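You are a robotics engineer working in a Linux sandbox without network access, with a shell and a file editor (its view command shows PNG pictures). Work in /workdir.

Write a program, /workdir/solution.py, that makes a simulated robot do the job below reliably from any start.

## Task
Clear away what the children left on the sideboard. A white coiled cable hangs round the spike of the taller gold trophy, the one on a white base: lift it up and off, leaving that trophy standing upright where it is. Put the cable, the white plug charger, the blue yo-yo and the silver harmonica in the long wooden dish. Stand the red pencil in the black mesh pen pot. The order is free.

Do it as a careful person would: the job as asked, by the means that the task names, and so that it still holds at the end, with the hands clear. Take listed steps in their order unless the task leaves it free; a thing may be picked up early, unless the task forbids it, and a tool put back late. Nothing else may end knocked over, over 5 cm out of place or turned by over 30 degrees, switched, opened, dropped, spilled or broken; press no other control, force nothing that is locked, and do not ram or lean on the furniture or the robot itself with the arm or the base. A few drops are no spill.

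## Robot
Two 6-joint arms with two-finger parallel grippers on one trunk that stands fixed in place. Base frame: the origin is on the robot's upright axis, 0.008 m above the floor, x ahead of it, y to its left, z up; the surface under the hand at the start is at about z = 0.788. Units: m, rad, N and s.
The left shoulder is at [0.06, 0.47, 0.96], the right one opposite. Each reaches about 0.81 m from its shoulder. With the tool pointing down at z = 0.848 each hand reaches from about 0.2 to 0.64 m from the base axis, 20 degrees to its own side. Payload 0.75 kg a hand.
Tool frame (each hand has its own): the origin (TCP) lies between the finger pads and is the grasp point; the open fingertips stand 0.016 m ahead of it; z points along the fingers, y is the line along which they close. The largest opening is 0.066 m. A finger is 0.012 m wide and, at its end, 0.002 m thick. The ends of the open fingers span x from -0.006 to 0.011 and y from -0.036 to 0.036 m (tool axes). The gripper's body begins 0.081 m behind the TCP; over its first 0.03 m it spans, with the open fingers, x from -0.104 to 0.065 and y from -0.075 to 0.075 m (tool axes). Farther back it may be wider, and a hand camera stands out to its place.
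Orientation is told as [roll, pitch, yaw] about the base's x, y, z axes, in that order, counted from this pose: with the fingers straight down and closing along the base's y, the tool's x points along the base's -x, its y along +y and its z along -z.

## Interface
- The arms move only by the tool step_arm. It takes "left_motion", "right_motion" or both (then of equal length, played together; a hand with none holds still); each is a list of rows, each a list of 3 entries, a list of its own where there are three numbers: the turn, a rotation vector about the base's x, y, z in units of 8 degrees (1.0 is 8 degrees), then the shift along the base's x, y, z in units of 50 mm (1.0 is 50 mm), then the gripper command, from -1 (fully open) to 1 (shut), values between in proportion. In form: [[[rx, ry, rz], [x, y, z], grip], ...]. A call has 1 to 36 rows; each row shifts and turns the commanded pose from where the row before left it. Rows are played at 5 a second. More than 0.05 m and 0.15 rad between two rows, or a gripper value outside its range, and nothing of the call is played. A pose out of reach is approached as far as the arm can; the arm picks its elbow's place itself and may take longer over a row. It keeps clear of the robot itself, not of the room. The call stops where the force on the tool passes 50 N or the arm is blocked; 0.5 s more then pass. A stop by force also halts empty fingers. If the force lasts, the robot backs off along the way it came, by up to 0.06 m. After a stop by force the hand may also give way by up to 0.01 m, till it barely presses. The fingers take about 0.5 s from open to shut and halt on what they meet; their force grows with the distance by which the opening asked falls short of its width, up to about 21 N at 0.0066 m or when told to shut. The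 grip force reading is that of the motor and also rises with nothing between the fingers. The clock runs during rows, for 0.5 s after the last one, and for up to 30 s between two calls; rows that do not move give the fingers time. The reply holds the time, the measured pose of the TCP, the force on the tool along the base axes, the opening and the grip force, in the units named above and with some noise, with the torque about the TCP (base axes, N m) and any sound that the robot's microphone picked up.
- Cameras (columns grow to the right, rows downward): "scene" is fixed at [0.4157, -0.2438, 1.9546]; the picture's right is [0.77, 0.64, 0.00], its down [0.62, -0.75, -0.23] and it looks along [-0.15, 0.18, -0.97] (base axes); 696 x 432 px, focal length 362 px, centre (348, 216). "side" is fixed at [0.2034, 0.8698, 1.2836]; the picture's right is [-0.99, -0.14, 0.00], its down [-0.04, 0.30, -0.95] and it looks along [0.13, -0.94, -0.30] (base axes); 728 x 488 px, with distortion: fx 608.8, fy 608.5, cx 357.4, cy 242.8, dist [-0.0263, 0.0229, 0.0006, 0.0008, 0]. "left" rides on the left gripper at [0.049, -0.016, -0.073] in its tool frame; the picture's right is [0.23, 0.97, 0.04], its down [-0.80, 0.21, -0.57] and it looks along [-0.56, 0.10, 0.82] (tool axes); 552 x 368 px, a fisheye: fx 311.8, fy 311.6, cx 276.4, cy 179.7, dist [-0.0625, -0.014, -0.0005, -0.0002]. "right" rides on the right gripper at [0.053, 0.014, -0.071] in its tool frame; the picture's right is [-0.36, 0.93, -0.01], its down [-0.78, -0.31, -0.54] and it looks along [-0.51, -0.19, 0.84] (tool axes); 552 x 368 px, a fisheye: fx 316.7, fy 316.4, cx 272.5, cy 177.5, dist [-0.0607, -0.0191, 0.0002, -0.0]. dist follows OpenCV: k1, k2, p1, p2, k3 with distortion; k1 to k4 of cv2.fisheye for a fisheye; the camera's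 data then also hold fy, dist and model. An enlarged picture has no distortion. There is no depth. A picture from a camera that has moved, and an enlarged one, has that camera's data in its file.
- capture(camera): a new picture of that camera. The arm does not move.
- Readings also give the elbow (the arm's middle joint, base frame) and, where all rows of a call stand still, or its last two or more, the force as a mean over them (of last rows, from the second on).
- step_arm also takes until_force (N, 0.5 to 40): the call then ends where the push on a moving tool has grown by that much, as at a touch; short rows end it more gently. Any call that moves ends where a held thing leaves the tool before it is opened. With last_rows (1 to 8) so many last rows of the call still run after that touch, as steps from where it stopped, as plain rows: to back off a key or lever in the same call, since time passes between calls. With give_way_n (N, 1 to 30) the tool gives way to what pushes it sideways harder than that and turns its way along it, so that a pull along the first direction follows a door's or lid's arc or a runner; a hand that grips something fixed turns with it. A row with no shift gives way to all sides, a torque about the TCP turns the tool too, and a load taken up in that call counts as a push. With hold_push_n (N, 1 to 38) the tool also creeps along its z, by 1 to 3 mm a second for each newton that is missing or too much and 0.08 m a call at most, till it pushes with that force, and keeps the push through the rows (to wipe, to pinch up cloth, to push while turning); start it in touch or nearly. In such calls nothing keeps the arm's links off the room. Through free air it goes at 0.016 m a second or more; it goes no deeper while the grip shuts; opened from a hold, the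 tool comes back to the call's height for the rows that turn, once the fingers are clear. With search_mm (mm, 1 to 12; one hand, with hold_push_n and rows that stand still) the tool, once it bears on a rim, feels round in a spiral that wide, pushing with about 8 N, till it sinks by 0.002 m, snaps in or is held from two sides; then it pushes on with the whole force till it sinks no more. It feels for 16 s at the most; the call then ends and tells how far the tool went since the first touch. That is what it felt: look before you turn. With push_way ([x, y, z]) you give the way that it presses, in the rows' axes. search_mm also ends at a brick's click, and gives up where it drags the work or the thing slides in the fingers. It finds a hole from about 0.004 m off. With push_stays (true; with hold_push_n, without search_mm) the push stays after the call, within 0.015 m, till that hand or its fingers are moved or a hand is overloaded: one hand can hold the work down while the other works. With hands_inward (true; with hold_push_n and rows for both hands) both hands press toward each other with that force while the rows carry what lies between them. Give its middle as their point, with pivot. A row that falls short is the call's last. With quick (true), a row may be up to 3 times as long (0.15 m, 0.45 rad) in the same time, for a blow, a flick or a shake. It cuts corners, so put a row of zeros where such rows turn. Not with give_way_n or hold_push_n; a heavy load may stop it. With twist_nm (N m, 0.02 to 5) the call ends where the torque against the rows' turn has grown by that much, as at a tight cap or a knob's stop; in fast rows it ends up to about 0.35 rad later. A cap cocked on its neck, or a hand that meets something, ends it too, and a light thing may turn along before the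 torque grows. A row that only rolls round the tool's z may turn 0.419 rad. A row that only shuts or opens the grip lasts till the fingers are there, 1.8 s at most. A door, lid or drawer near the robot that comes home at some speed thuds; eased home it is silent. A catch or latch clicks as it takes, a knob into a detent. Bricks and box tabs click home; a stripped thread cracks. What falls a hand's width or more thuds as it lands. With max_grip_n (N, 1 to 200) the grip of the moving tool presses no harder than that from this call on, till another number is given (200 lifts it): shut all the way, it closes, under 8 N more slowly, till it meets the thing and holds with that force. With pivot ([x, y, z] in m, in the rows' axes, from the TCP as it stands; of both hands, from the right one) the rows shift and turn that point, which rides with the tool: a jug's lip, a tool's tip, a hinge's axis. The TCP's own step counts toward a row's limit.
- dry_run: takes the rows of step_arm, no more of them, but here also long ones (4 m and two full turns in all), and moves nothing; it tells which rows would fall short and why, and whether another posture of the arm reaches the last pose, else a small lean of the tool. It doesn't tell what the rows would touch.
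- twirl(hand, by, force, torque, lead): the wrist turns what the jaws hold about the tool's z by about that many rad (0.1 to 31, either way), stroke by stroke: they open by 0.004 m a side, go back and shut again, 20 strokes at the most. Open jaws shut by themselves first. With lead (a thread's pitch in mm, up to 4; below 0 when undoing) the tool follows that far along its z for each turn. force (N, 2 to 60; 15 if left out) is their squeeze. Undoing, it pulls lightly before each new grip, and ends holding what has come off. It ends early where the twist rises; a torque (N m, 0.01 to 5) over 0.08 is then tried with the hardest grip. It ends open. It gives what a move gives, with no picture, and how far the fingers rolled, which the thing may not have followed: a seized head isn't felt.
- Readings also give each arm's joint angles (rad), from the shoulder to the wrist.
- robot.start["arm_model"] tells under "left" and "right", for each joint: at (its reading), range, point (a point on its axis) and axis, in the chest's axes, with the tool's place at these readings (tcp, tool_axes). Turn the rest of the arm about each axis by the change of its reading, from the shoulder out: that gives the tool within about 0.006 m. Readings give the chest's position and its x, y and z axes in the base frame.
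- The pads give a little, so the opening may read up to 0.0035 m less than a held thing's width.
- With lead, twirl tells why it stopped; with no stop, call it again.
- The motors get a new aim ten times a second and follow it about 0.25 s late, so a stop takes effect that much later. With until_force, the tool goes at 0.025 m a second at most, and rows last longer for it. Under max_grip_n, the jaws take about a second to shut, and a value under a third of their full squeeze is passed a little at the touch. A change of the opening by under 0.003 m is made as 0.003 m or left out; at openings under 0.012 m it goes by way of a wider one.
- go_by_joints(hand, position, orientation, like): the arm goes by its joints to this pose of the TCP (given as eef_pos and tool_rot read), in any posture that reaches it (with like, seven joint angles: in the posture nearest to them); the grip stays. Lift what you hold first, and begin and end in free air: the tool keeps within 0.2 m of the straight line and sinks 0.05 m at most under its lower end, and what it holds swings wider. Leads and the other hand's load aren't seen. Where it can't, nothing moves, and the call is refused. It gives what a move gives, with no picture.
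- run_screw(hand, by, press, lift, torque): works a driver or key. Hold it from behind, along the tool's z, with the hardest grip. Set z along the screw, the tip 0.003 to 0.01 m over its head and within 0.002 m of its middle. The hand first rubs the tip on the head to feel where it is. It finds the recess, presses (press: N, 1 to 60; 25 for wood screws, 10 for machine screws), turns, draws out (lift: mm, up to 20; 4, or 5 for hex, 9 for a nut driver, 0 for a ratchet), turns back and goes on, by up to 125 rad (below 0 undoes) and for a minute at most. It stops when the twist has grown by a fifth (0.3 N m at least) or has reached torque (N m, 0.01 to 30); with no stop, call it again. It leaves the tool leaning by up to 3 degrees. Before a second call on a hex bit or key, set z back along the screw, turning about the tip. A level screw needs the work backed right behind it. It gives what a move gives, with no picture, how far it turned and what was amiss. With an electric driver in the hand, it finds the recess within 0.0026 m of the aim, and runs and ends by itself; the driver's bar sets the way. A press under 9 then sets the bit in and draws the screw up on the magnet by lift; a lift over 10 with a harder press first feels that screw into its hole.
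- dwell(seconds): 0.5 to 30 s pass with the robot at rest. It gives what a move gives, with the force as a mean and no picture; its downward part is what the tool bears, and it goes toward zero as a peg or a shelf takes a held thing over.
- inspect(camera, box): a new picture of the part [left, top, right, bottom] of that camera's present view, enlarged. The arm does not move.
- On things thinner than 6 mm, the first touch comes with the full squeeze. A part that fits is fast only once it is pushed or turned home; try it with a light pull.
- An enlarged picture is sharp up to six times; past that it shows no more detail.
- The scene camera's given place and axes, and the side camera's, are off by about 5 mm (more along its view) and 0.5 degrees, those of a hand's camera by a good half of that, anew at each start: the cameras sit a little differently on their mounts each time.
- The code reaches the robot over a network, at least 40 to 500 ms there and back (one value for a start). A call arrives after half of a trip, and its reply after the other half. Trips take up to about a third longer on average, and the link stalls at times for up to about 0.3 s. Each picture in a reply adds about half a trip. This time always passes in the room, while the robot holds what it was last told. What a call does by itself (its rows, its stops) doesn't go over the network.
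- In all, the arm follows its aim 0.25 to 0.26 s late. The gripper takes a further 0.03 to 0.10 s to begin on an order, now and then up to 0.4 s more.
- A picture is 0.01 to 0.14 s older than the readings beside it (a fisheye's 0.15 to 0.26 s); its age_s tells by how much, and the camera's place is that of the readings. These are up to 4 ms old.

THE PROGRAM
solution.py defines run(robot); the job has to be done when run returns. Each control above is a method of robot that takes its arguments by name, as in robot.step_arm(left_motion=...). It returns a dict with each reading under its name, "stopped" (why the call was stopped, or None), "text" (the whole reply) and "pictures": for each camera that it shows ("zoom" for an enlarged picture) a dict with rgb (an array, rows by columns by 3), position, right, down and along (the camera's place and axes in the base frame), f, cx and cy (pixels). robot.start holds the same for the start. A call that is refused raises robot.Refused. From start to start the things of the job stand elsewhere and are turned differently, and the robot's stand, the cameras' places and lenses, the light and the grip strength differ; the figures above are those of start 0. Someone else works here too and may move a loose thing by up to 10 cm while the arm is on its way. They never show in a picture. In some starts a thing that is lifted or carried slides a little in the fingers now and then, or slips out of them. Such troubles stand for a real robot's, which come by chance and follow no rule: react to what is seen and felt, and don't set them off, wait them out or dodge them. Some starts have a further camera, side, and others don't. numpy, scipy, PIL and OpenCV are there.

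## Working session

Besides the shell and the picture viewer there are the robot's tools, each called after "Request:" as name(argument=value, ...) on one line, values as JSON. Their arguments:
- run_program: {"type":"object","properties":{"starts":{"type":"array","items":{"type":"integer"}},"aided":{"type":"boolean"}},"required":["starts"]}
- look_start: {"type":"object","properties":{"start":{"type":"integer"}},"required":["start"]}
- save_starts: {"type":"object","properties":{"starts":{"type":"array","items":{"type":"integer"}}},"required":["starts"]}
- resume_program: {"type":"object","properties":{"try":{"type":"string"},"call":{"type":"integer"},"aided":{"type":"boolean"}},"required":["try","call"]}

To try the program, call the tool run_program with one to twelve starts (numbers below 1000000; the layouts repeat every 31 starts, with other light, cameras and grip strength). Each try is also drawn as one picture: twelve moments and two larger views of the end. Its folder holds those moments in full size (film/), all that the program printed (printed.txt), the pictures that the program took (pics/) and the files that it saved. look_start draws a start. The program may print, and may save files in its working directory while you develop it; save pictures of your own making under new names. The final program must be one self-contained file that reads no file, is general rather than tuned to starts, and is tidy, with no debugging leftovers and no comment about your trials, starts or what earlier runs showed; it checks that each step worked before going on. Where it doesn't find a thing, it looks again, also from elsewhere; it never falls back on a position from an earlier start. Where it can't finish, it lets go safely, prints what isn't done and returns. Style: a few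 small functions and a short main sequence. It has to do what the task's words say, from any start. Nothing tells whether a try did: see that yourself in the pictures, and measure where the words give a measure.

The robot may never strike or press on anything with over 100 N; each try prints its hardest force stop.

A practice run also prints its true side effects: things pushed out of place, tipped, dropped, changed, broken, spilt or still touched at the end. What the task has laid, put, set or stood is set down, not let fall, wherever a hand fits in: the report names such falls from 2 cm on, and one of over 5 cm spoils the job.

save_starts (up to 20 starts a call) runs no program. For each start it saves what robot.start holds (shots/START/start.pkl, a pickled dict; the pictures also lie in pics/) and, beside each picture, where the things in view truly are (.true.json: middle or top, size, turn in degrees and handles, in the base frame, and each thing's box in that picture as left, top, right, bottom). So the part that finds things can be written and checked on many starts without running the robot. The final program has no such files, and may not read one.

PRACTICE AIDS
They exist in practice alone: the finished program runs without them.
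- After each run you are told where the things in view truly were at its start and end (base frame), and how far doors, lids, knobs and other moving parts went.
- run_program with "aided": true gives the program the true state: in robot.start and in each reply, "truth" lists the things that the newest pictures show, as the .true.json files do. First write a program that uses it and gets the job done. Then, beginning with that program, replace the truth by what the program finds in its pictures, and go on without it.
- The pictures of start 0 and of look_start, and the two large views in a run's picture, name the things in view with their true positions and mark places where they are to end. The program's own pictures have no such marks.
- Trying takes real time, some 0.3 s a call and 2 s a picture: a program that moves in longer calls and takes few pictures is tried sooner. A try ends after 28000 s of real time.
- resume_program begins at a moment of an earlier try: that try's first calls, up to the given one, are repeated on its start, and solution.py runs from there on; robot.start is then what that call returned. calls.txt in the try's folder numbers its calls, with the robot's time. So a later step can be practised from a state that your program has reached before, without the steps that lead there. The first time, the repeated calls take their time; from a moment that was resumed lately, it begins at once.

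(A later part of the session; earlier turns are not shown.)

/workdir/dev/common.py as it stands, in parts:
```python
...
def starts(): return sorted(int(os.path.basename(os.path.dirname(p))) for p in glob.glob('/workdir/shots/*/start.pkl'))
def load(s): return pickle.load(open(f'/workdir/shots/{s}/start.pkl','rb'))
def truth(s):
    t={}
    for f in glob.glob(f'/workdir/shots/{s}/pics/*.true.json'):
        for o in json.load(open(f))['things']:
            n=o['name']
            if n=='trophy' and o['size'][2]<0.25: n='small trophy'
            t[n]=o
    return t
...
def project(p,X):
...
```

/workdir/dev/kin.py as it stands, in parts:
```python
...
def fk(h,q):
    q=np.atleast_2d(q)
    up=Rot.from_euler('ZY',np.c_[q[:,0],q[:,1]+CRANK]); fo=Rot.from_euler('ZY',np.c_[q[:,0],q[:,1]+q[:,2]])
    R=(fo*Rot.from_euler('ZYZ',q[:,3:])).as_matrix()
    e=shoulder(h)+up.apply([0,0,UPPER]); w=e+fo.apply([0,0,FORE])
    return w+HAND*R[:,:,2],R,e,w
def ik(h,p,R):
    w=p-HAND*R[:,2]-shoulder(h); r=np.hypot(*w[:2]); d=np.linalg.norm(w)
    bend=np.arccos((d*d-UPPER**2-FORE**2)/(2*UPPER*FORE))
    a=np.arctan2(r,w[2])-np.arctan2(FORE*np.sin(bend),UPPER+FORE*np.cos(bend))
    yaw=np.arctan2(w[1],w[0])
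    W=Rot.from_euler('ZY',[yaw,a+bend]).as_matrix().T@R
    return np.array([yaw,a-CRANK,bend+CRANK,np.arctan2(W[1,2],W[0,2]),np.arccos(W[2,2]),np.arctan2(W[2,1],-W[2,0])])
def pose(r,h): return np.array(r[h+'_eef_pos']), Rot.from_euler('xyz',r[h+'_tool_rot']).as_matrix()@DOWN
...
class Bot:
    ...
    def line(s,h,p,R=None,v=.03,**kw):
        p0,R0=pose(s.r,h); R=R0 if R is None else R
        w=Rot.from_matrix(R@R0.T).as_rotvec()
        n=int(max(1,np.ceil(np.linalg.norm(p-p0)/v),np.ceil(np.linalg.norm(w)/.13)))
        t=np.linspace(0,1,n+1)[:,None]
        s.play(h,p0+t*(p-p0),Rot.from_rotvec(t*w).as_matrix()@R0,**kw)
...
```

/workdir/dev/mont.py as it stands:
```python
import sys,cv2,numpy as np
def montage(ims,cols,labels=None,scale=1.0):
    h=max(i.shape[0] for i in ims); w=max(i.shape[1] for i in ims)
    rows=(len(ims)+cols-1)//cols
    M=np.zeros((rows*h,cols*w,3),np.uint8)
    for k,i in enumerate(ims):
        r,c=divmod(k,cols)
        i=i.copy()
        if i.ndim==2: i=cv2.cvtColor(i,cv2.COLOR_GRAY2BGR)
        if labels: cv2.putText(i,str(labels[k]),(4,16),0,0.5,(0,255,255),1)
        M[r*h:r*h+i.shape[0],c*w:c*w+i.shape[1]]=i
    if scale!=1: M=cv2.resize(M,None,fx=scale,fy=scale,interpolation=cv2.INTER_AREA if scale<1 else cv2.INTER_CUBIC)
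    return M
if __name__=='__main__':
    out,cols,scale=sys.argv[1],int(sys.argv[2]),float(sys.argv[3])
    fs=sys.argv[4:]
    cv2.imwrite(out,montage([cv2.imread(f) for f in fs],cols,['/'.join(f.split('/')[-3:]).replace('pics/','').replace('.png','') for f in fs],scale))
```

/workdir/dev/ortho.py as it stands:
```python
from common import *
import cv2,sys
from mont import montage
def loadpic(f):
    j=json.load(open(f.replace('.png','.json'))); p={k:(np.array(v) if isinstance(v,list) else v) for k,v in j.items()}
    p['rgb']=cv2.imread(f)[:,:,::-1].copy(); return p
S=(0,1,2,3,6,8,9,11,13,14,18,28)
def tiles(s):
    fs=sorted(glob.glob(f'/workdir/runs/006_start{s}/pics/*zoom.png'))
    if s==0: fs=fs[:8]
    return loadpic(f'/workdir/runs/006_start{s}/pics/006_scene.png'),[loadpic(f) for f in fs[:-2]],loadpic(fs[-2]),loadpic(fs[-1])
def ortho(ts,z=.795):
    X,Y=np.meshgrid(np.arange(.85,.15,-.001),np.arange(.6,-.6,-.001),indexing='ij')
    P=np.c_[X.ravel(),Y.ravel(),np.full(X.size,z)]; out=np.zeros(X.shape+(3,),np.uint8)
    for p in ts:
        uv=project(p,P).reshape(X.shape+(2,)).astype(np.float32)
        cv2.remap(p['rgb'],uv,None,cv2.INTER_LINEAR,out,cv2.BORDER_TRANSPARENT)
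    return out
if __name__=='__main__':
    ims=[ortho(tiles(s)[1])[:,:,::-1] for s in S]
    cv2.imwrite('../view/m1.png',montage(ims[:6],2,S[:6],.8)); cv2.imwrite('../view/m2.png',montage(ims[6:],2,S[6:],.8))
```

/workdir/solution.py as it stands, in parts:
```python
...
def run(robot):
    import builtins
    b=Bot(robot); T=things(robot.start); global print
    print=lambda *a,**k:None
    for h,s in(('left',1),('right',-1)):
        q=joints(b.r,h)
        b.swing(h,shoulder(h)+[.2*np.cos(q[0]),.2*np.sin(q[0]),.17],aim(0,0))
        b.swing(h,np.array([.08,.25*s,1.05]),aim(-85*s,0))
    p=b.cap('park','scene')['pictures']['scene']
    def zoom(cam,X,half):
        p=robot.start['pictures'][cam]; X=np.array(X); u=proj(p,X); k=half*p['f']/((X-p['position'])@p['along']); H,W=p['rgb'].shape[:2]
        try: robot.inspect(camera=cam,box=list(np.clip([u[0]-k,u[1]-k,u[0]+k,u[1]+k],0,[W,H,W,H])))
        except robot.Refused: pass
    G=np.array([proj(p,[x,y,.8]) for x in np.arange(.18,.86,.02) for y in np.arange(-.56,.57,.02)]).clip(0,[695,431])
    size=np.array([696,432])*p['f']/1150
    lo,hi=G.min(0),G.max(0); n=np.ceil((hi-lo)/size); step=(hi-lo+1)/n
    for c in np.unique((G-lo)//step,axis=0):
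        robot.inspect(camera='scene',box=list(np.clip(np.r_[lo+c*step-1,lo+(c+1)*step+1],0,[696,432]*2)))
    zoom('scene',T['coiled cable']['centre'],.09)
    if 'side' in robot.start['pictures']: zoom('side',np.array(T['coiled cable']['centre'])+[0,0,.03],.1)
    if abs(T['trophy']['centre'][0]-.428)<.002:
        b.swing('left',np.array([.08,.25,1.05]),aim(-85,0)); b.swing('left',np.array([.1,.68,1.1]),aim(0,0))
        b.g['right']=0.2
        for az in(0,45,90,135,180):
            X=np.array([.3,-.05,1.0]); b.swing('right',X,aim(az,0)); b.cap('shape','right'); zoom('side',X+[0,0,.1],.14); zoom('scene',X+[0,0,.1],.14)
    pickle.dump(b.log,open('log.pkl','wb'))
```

View /workdir/view/m1.png

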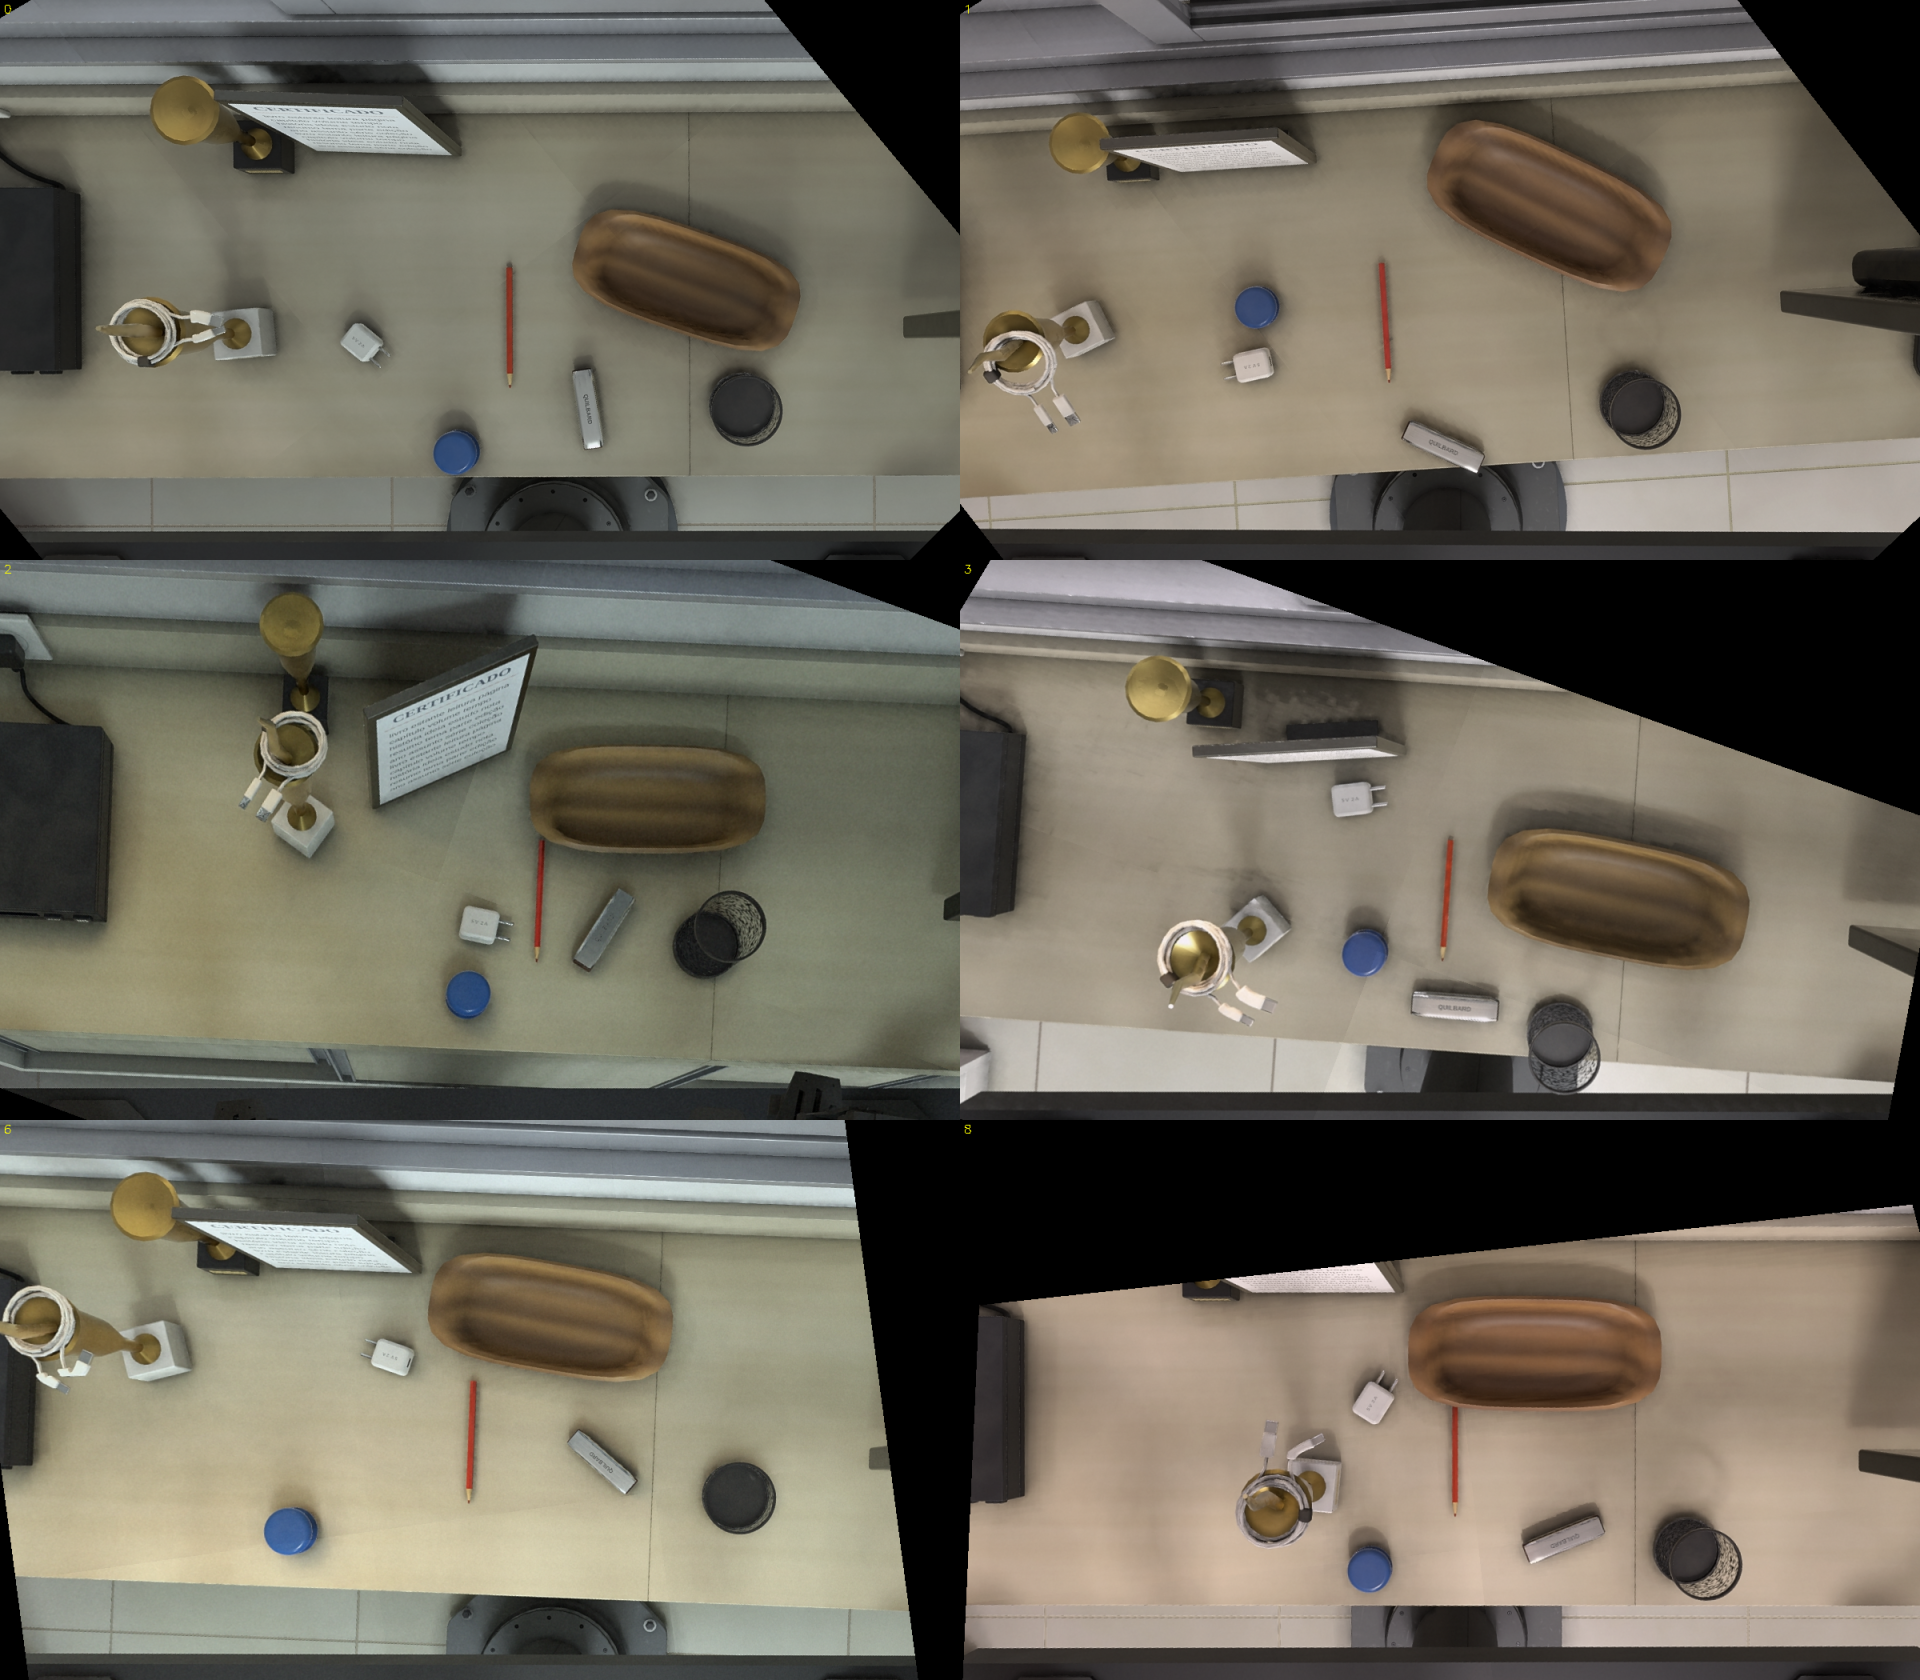

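View /workdir/view/m2.png

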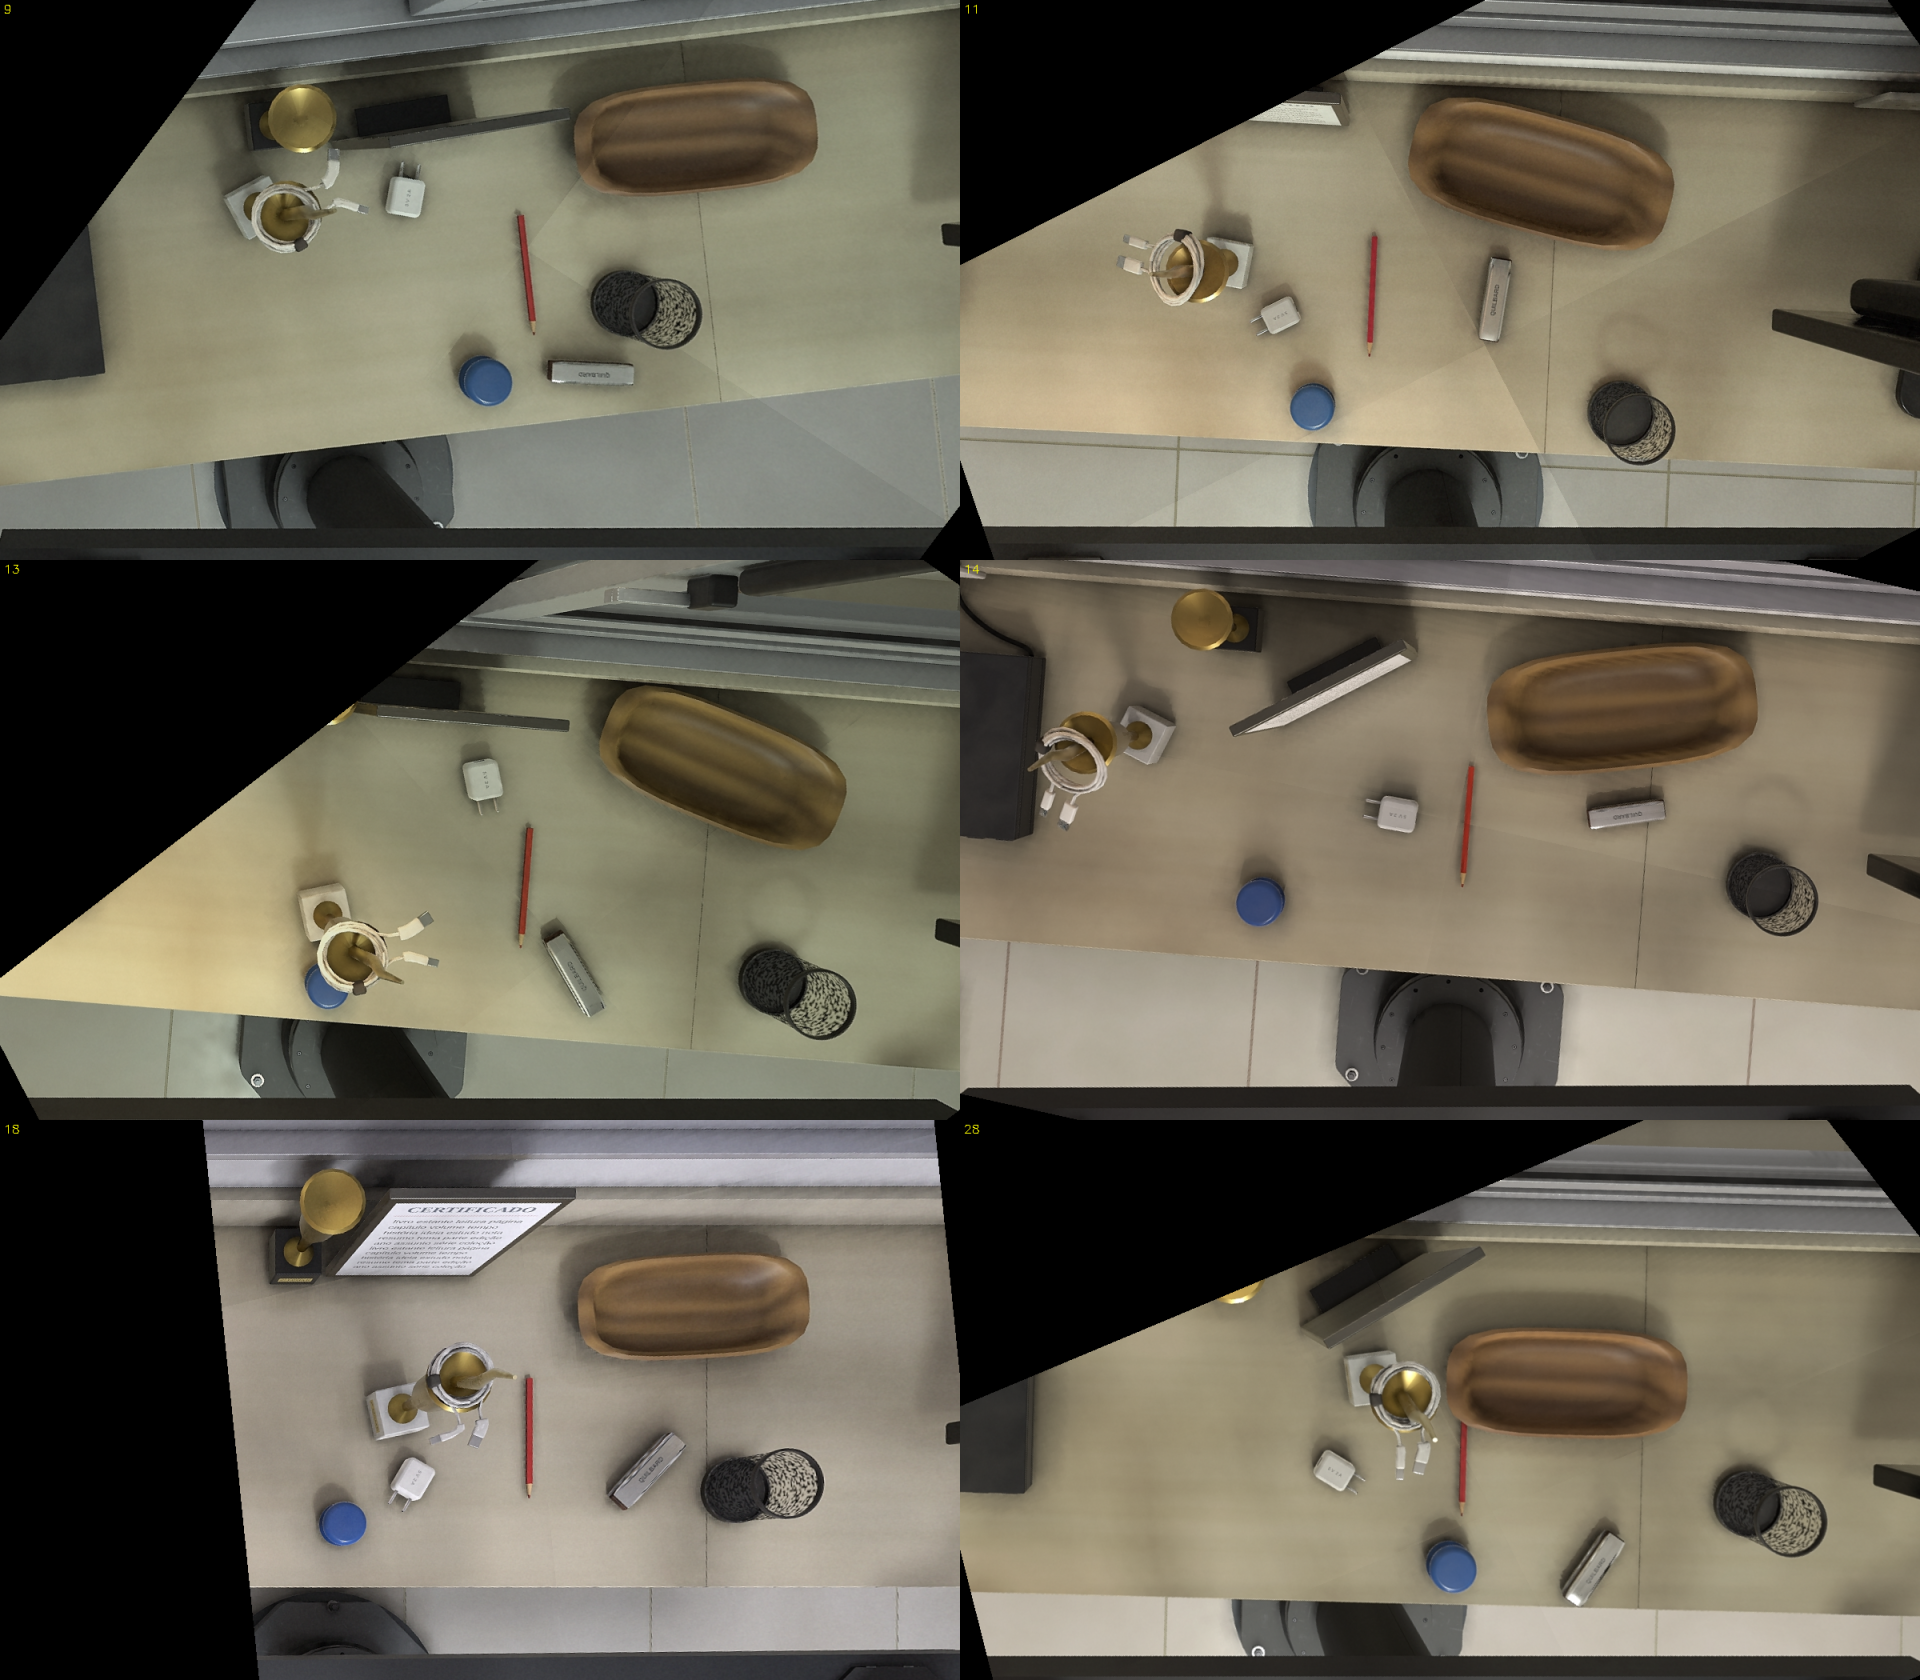

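```bash
cd /workdir && python3 dev/mont.py view/m1.png 3 0.75 runs/006_start0/pics/0{19,20,21,24,25,26,28,29,30,33,34,35,37,38,39}*.png
```

```text
(no output)
```

View /workdir/view/m1.png

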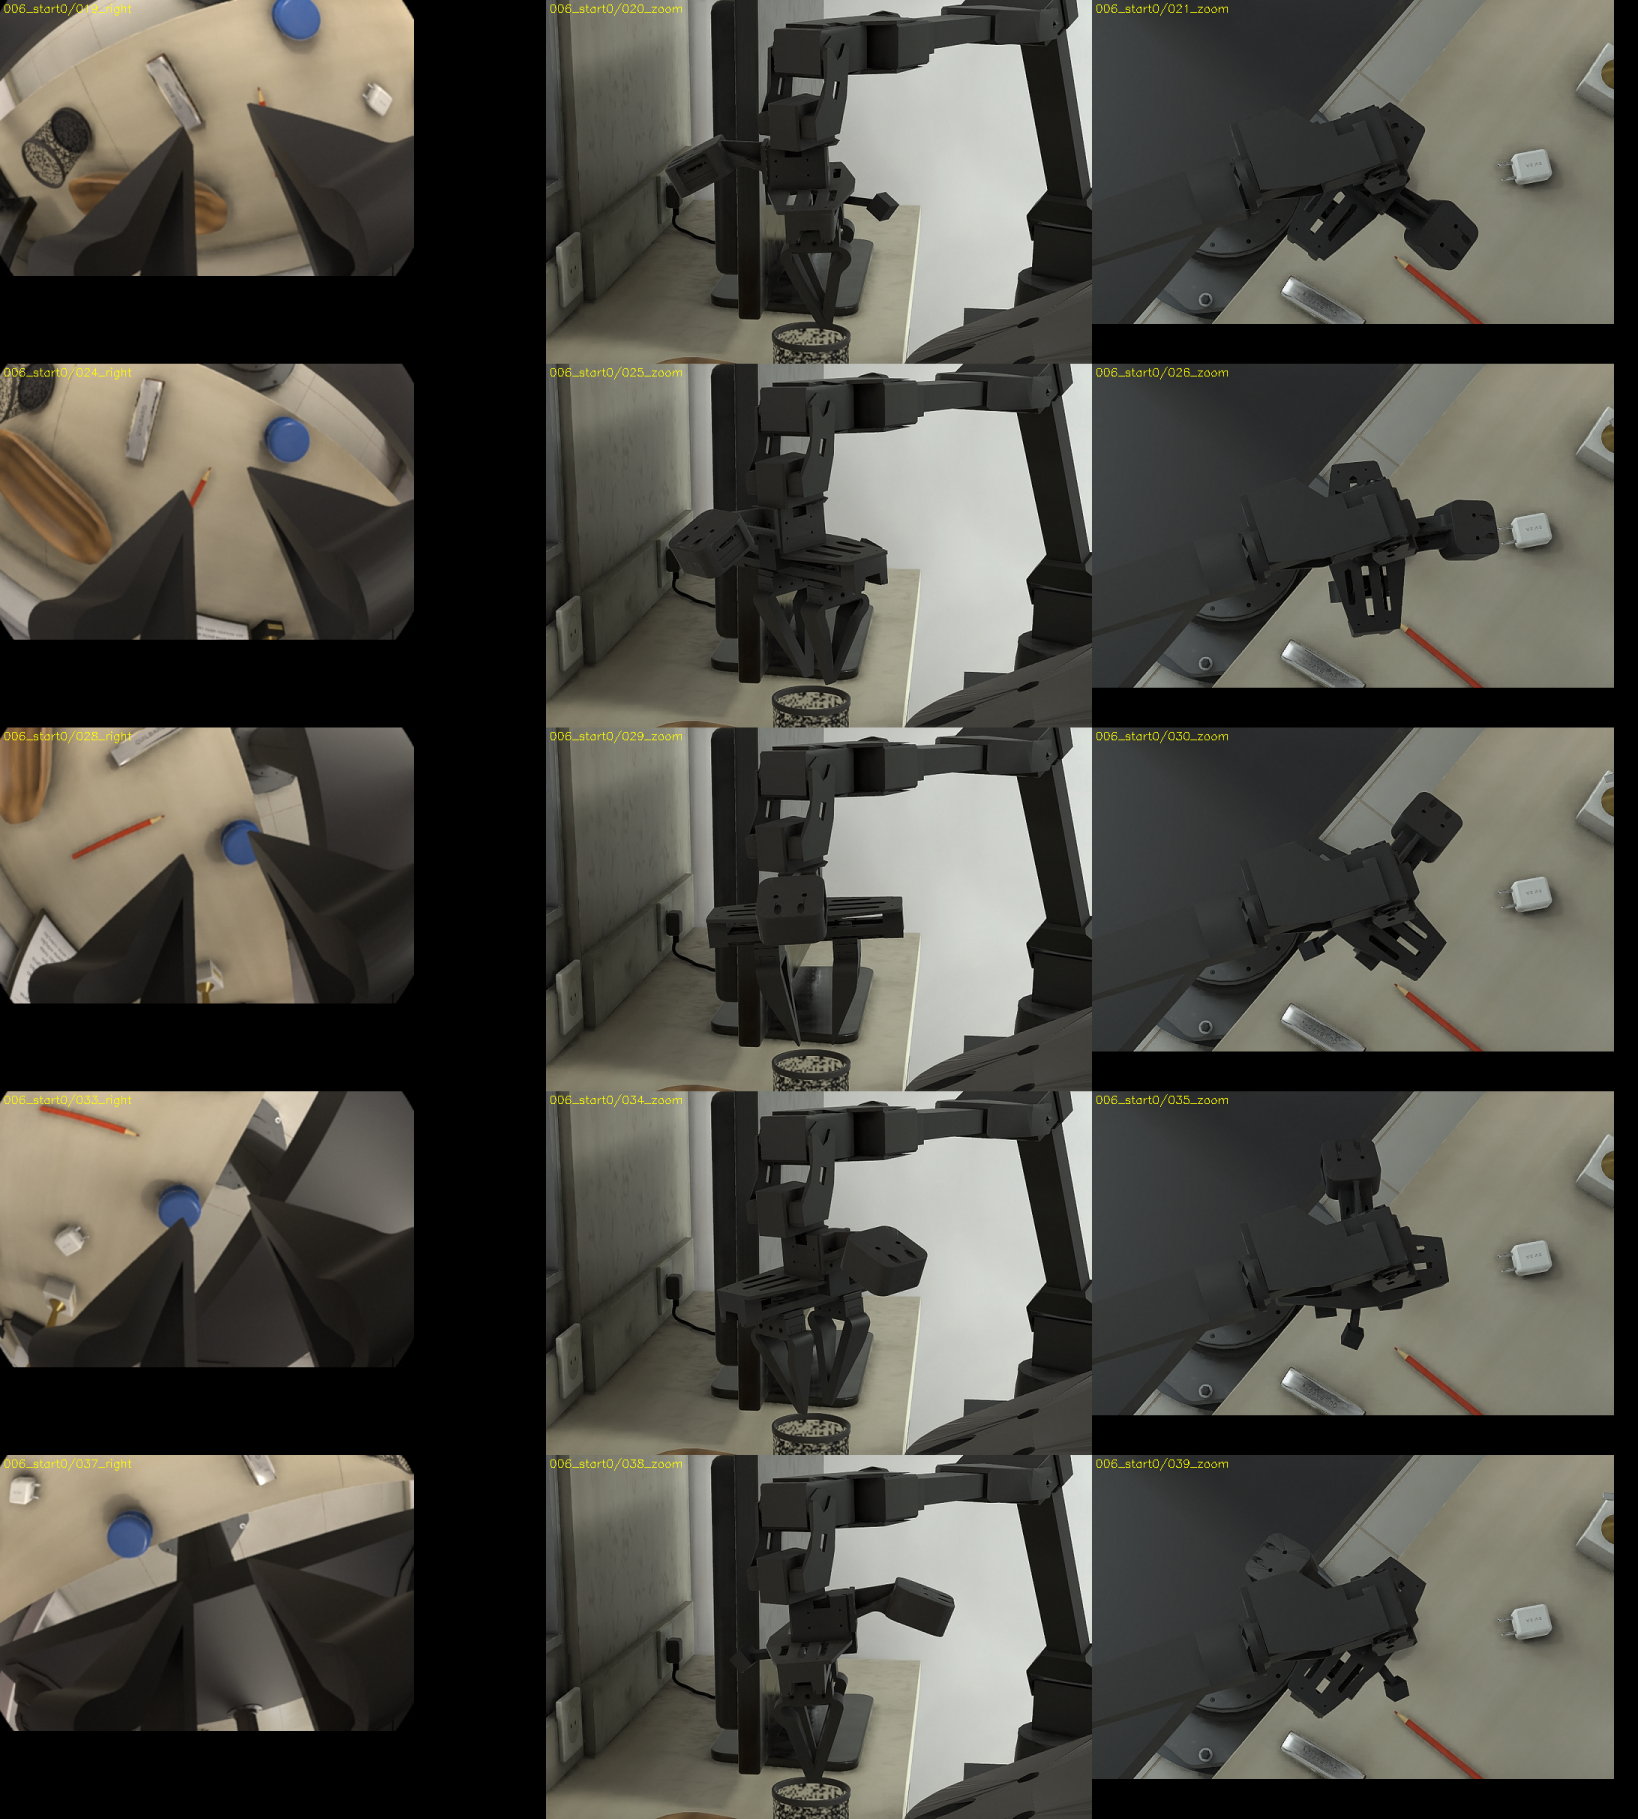

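```bash
cd /workdir/dev && python3 calib2.py | head -8; cat > shape.py <<'EOF'
from ortho import *
from kin import *
log=[l for l in pickle.load(open('../runs/006_start0/log.pkl','rb')) if l[0]=='shape']
dq=np.radians(eval(sys.argv[1])); sh=np.array(eval(sys.argv[2]))/1000
ims=[]
for k,n,ax in((0,20,0),(2,29,1),(4,38,0)):
    st=log[k][1]; q=ik('right',*pose(st,'right')); P,R,e,w=fk('right',q+dq); P=P[0]+sh; R=R[0]
    p=loadpic(f'../runs/006_start0/pics/{n:03d}_zoom.png')
    Z,A=np.meshgrid(np.arange(-.25,.03,.00033),np.arange(-.12,.1,.00033),indexing='ij')
    X=P+Z.reshape(-1,1)*R[:,2]+A.reshape(-1,1)*R[:,ax]
    im=cv2.remap(p['rgb'],project(p,X).reshape(Z.shape+(2,)).astype(np.float32),None,1)[:,:,::-1]
    im=(255*(im/255.)**.55).astype(np.uint8).copy()
    for v in np.arange(-.24,.03,.02):
        r=int((v+.25)/.00033); cv2.line(im,(0,r),(999,r),(0,160,0),1); cv2.putText(im,'%d'%round(v*1000),(0,r),0,.45,(0,0,255),1)
    for v in np.arange(-.1,.1,.02):
        r=int((v+.12)/.00033); cv2.line(im,(r,0),(r,999),(0,160,0),1); cv2.putText(im,'%d'%round(v*1000),(r,840),0,.45,(0,0,255),1)
    ims.append(im); print(st['right_gripper_width'])
cv2.imwrite('../view/m1.png',montage(ims,3))
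EOF
```

```text
0 dq [-0.3 -0.4  0.2  1.5  3.5 -2.4] base [12.5 -3.3 -0.2] held [ 0.2 -0.1 13.6] cam [-2.4 -3.1 11.9] [-0.2 -0.3 -0. ] sag [-0.  0.  0. -0. -0. -0.]
   rms held [0.8 0.5 3.8] marks 11 [ 1.7  2.5 24.7]
   err at [0.3, -0.47, 1.16] [-1.5  0.3  0.9]   err at [0.3, -0.47, 0.96] [-0.7  0.5  0.9]   err at [0.4, -0.47, 0.85] [-0.3 -1.   1.8]
0 dq [-0.3 -1.6  1.8  1.5  3.6 -2.4] base [12.6 -2.7 -4.6] held [ 0.5 -0.1 11.4] cam [-1.6 -3.6 10.7] [-0.2 -0.2 -0. ] sag [-0.   0.1 -0.5 -1.1 -0.8 -0. ]
   rms held [0.9 0.5 3.9] marks 11 [ 1.5  2.6 24.5]
   err at [0.3, -0.47, 1.16] [-4.6  0.8 -0.5]   err at [0.3, -0.47, 0.96] [-1.2  0.9 -0.5]   err at [0.4, -0.47, 0.85] [-1.6 -0.5 -0.7]
31 dq [-0.3 -0.4  0.2  1.9  3.6 -2.4] base [14.  -3.7  1.1] held [ 1.6 -0.1 16.9] cam [0.1 0.2 0.2] [-0.  0. -0.] sag [-0. -0. -0. -0.  0. -0.]
   rms held [0.7 0.4 3.3] marks 2 [0.1 0.1 0.1]
```

```bash
cd /workdir/dev && python3 shape.py "[-.3,-.4,.2,1.6,3.5,-2.4]" "[13,-3.4,0]"
```

```text
0.026
0.026
0.026
```

View /workdir/view/m1.png

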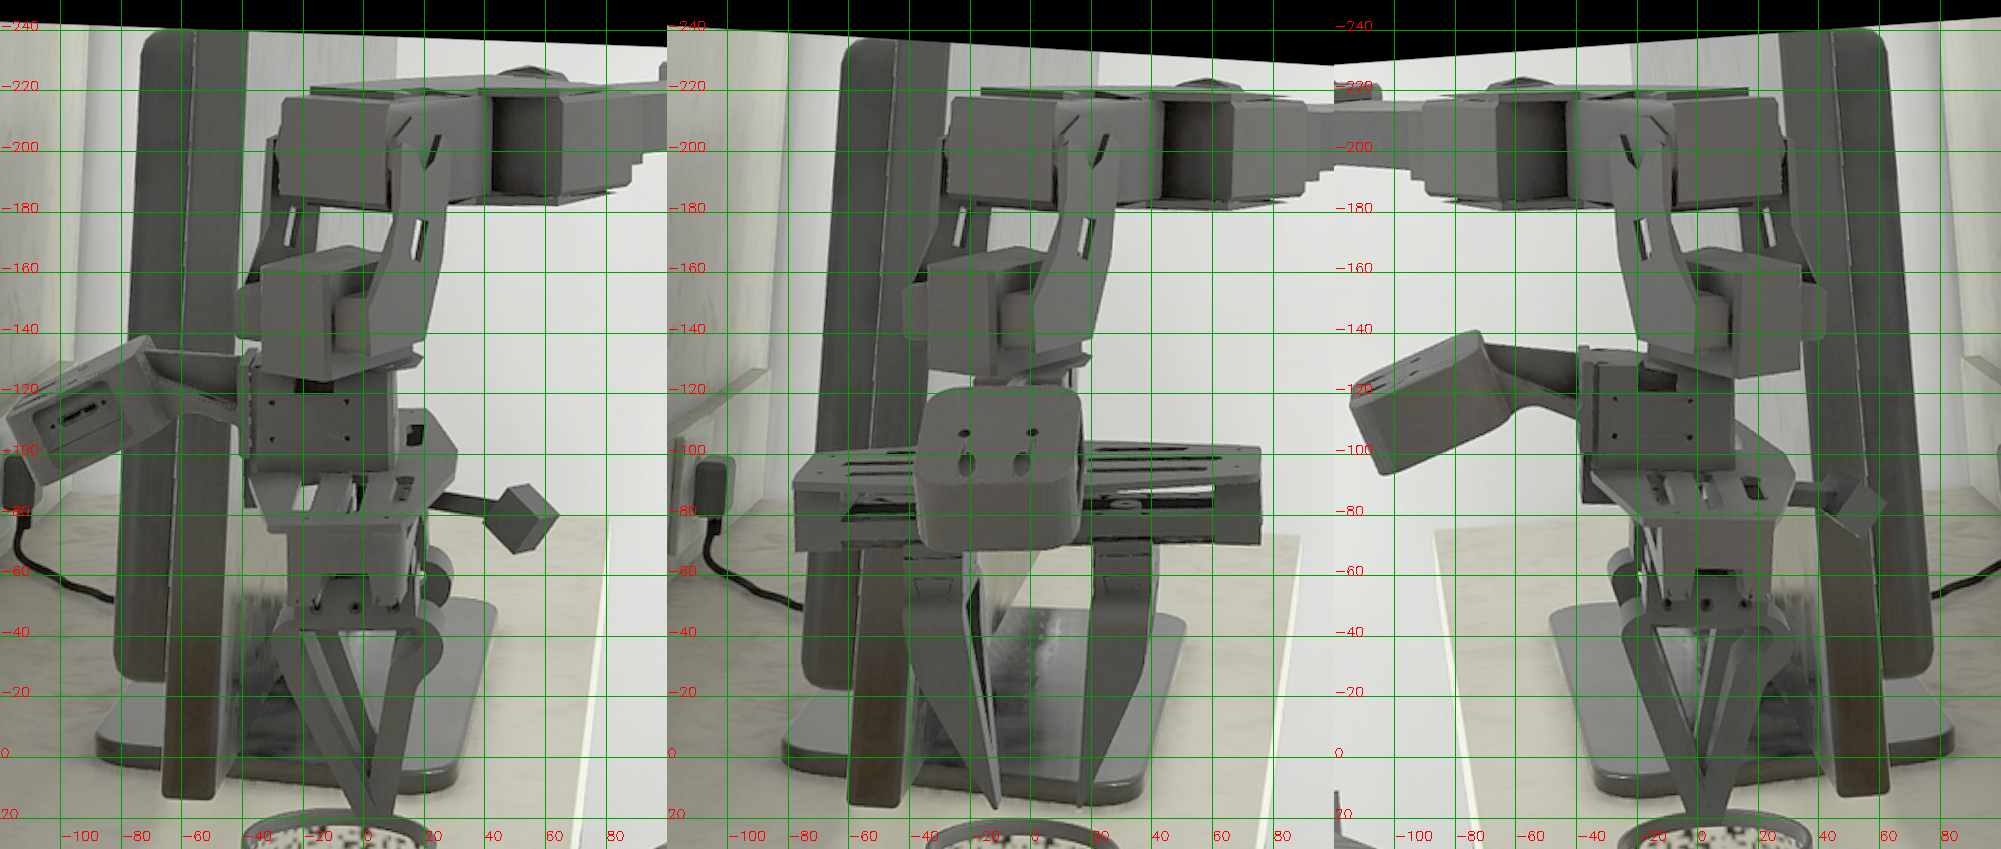

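```bash
cd /workdir/dev
cat > t1.py <<'EOF'
from ortho import *
ims=[]
for s in (0,2,3,8,13,28):
    o=ortho(tiles(s)[1])[100:650,50:1050]; L=np.log(cv2.GaussianBlur(o.astype(np.float32),(0,0),.8)+6)
    e=L[...,2]-L[...,0]; e-=np.median(e)
    ims.append(np.clip(128+e*400,0,255).astype(np.uint8))
cv2.imwrite('../view/m1.png',montage(ims,2,None,.9))
EOF
python3 t1.py
```

```text
(no output)
```

View /workdir/view/m1.png

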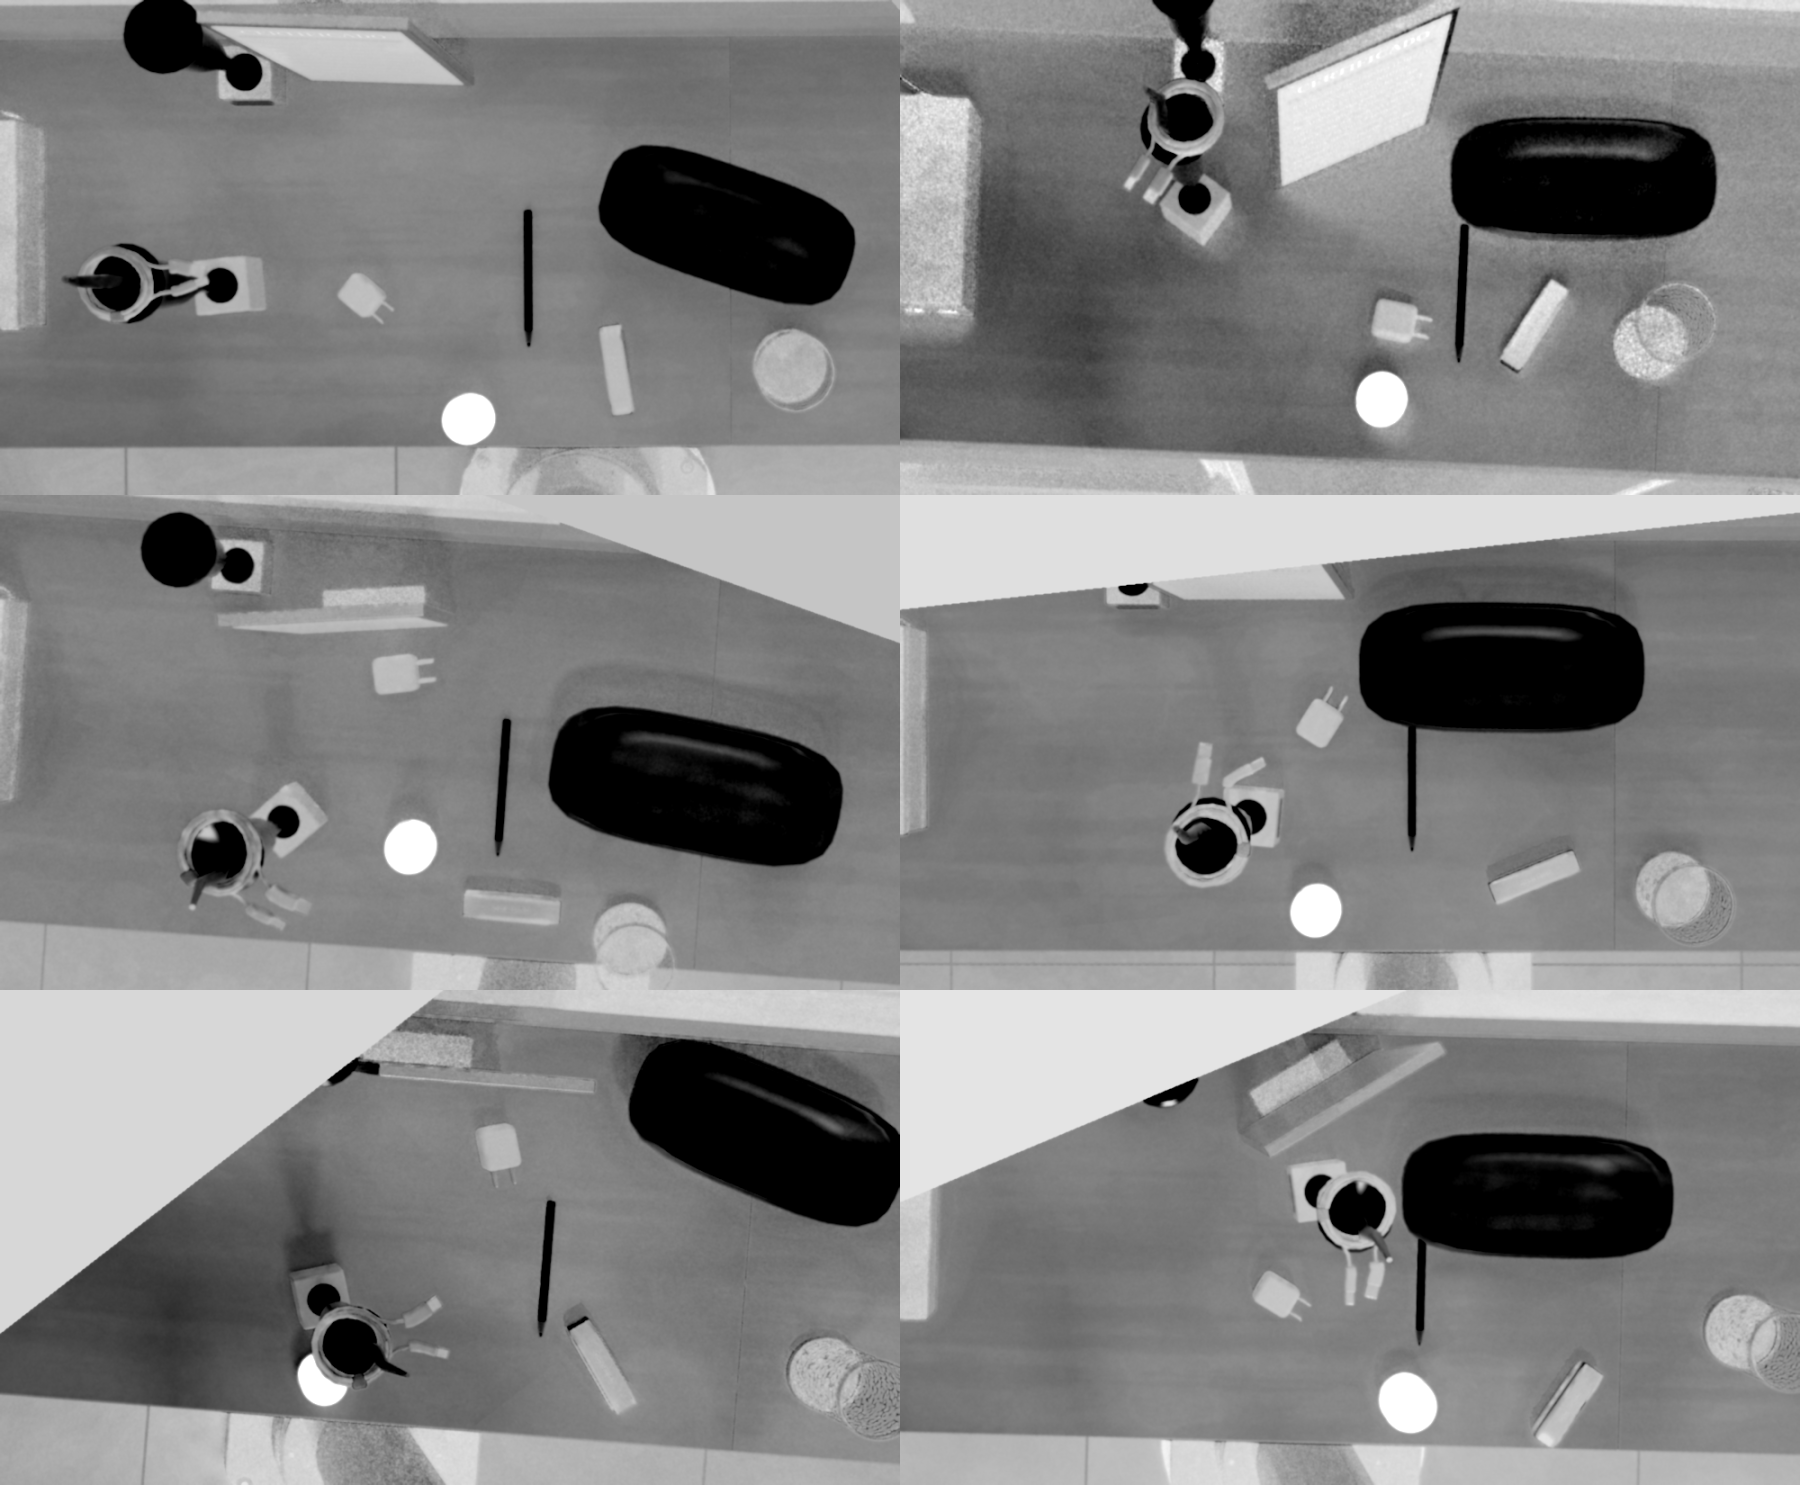

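```bash
cd /workdir/dev && cat > t2.py <<'EOF'
from ortho import *
np.set_printoptions(precision=4,suppress=True,linewidth=200)
TT={s:truth(s) for s in starts()}
print(json.dumps(TT[0]['coiled cable']),json.dumps(TT[0]['plug charger']),json.dumps(TT[0]['television']),json.dumps(TT[0]['framed certificate']))
for n in TT[0]:
    S_=np.array([t[n]['size'] for t in TT.values() if n in t]); print(n,len(S_),(S_.min(0)+S_.max(0))/2,S_.min(0),S_.max(0))
ims=[]
for s in S:
    f,t,a,b=tiles(s); ims+= [a['rgb'][:,130:570,::-1],b['rgb'][:432,144:584,::-1]]
cv2.imwrite('../view/m1.png',montage(ims,6,np.repeat(S,2),.75))
EOF
python3 t2.py
```

```text
Traceback (most recent call last):
  File "/workdir/dev/t2.py", line 4, in <module>
    print(json.dumps(TT[0]['coiled cable']),json.dumps(TT[0]['plug charger']),json.dumps(TT[0]['television']),json.dumps(TT[0]['framed certificate']))
                                                                                         ~~~~~^^^^^^^^^^^^^^
KeyError: 'television'
```

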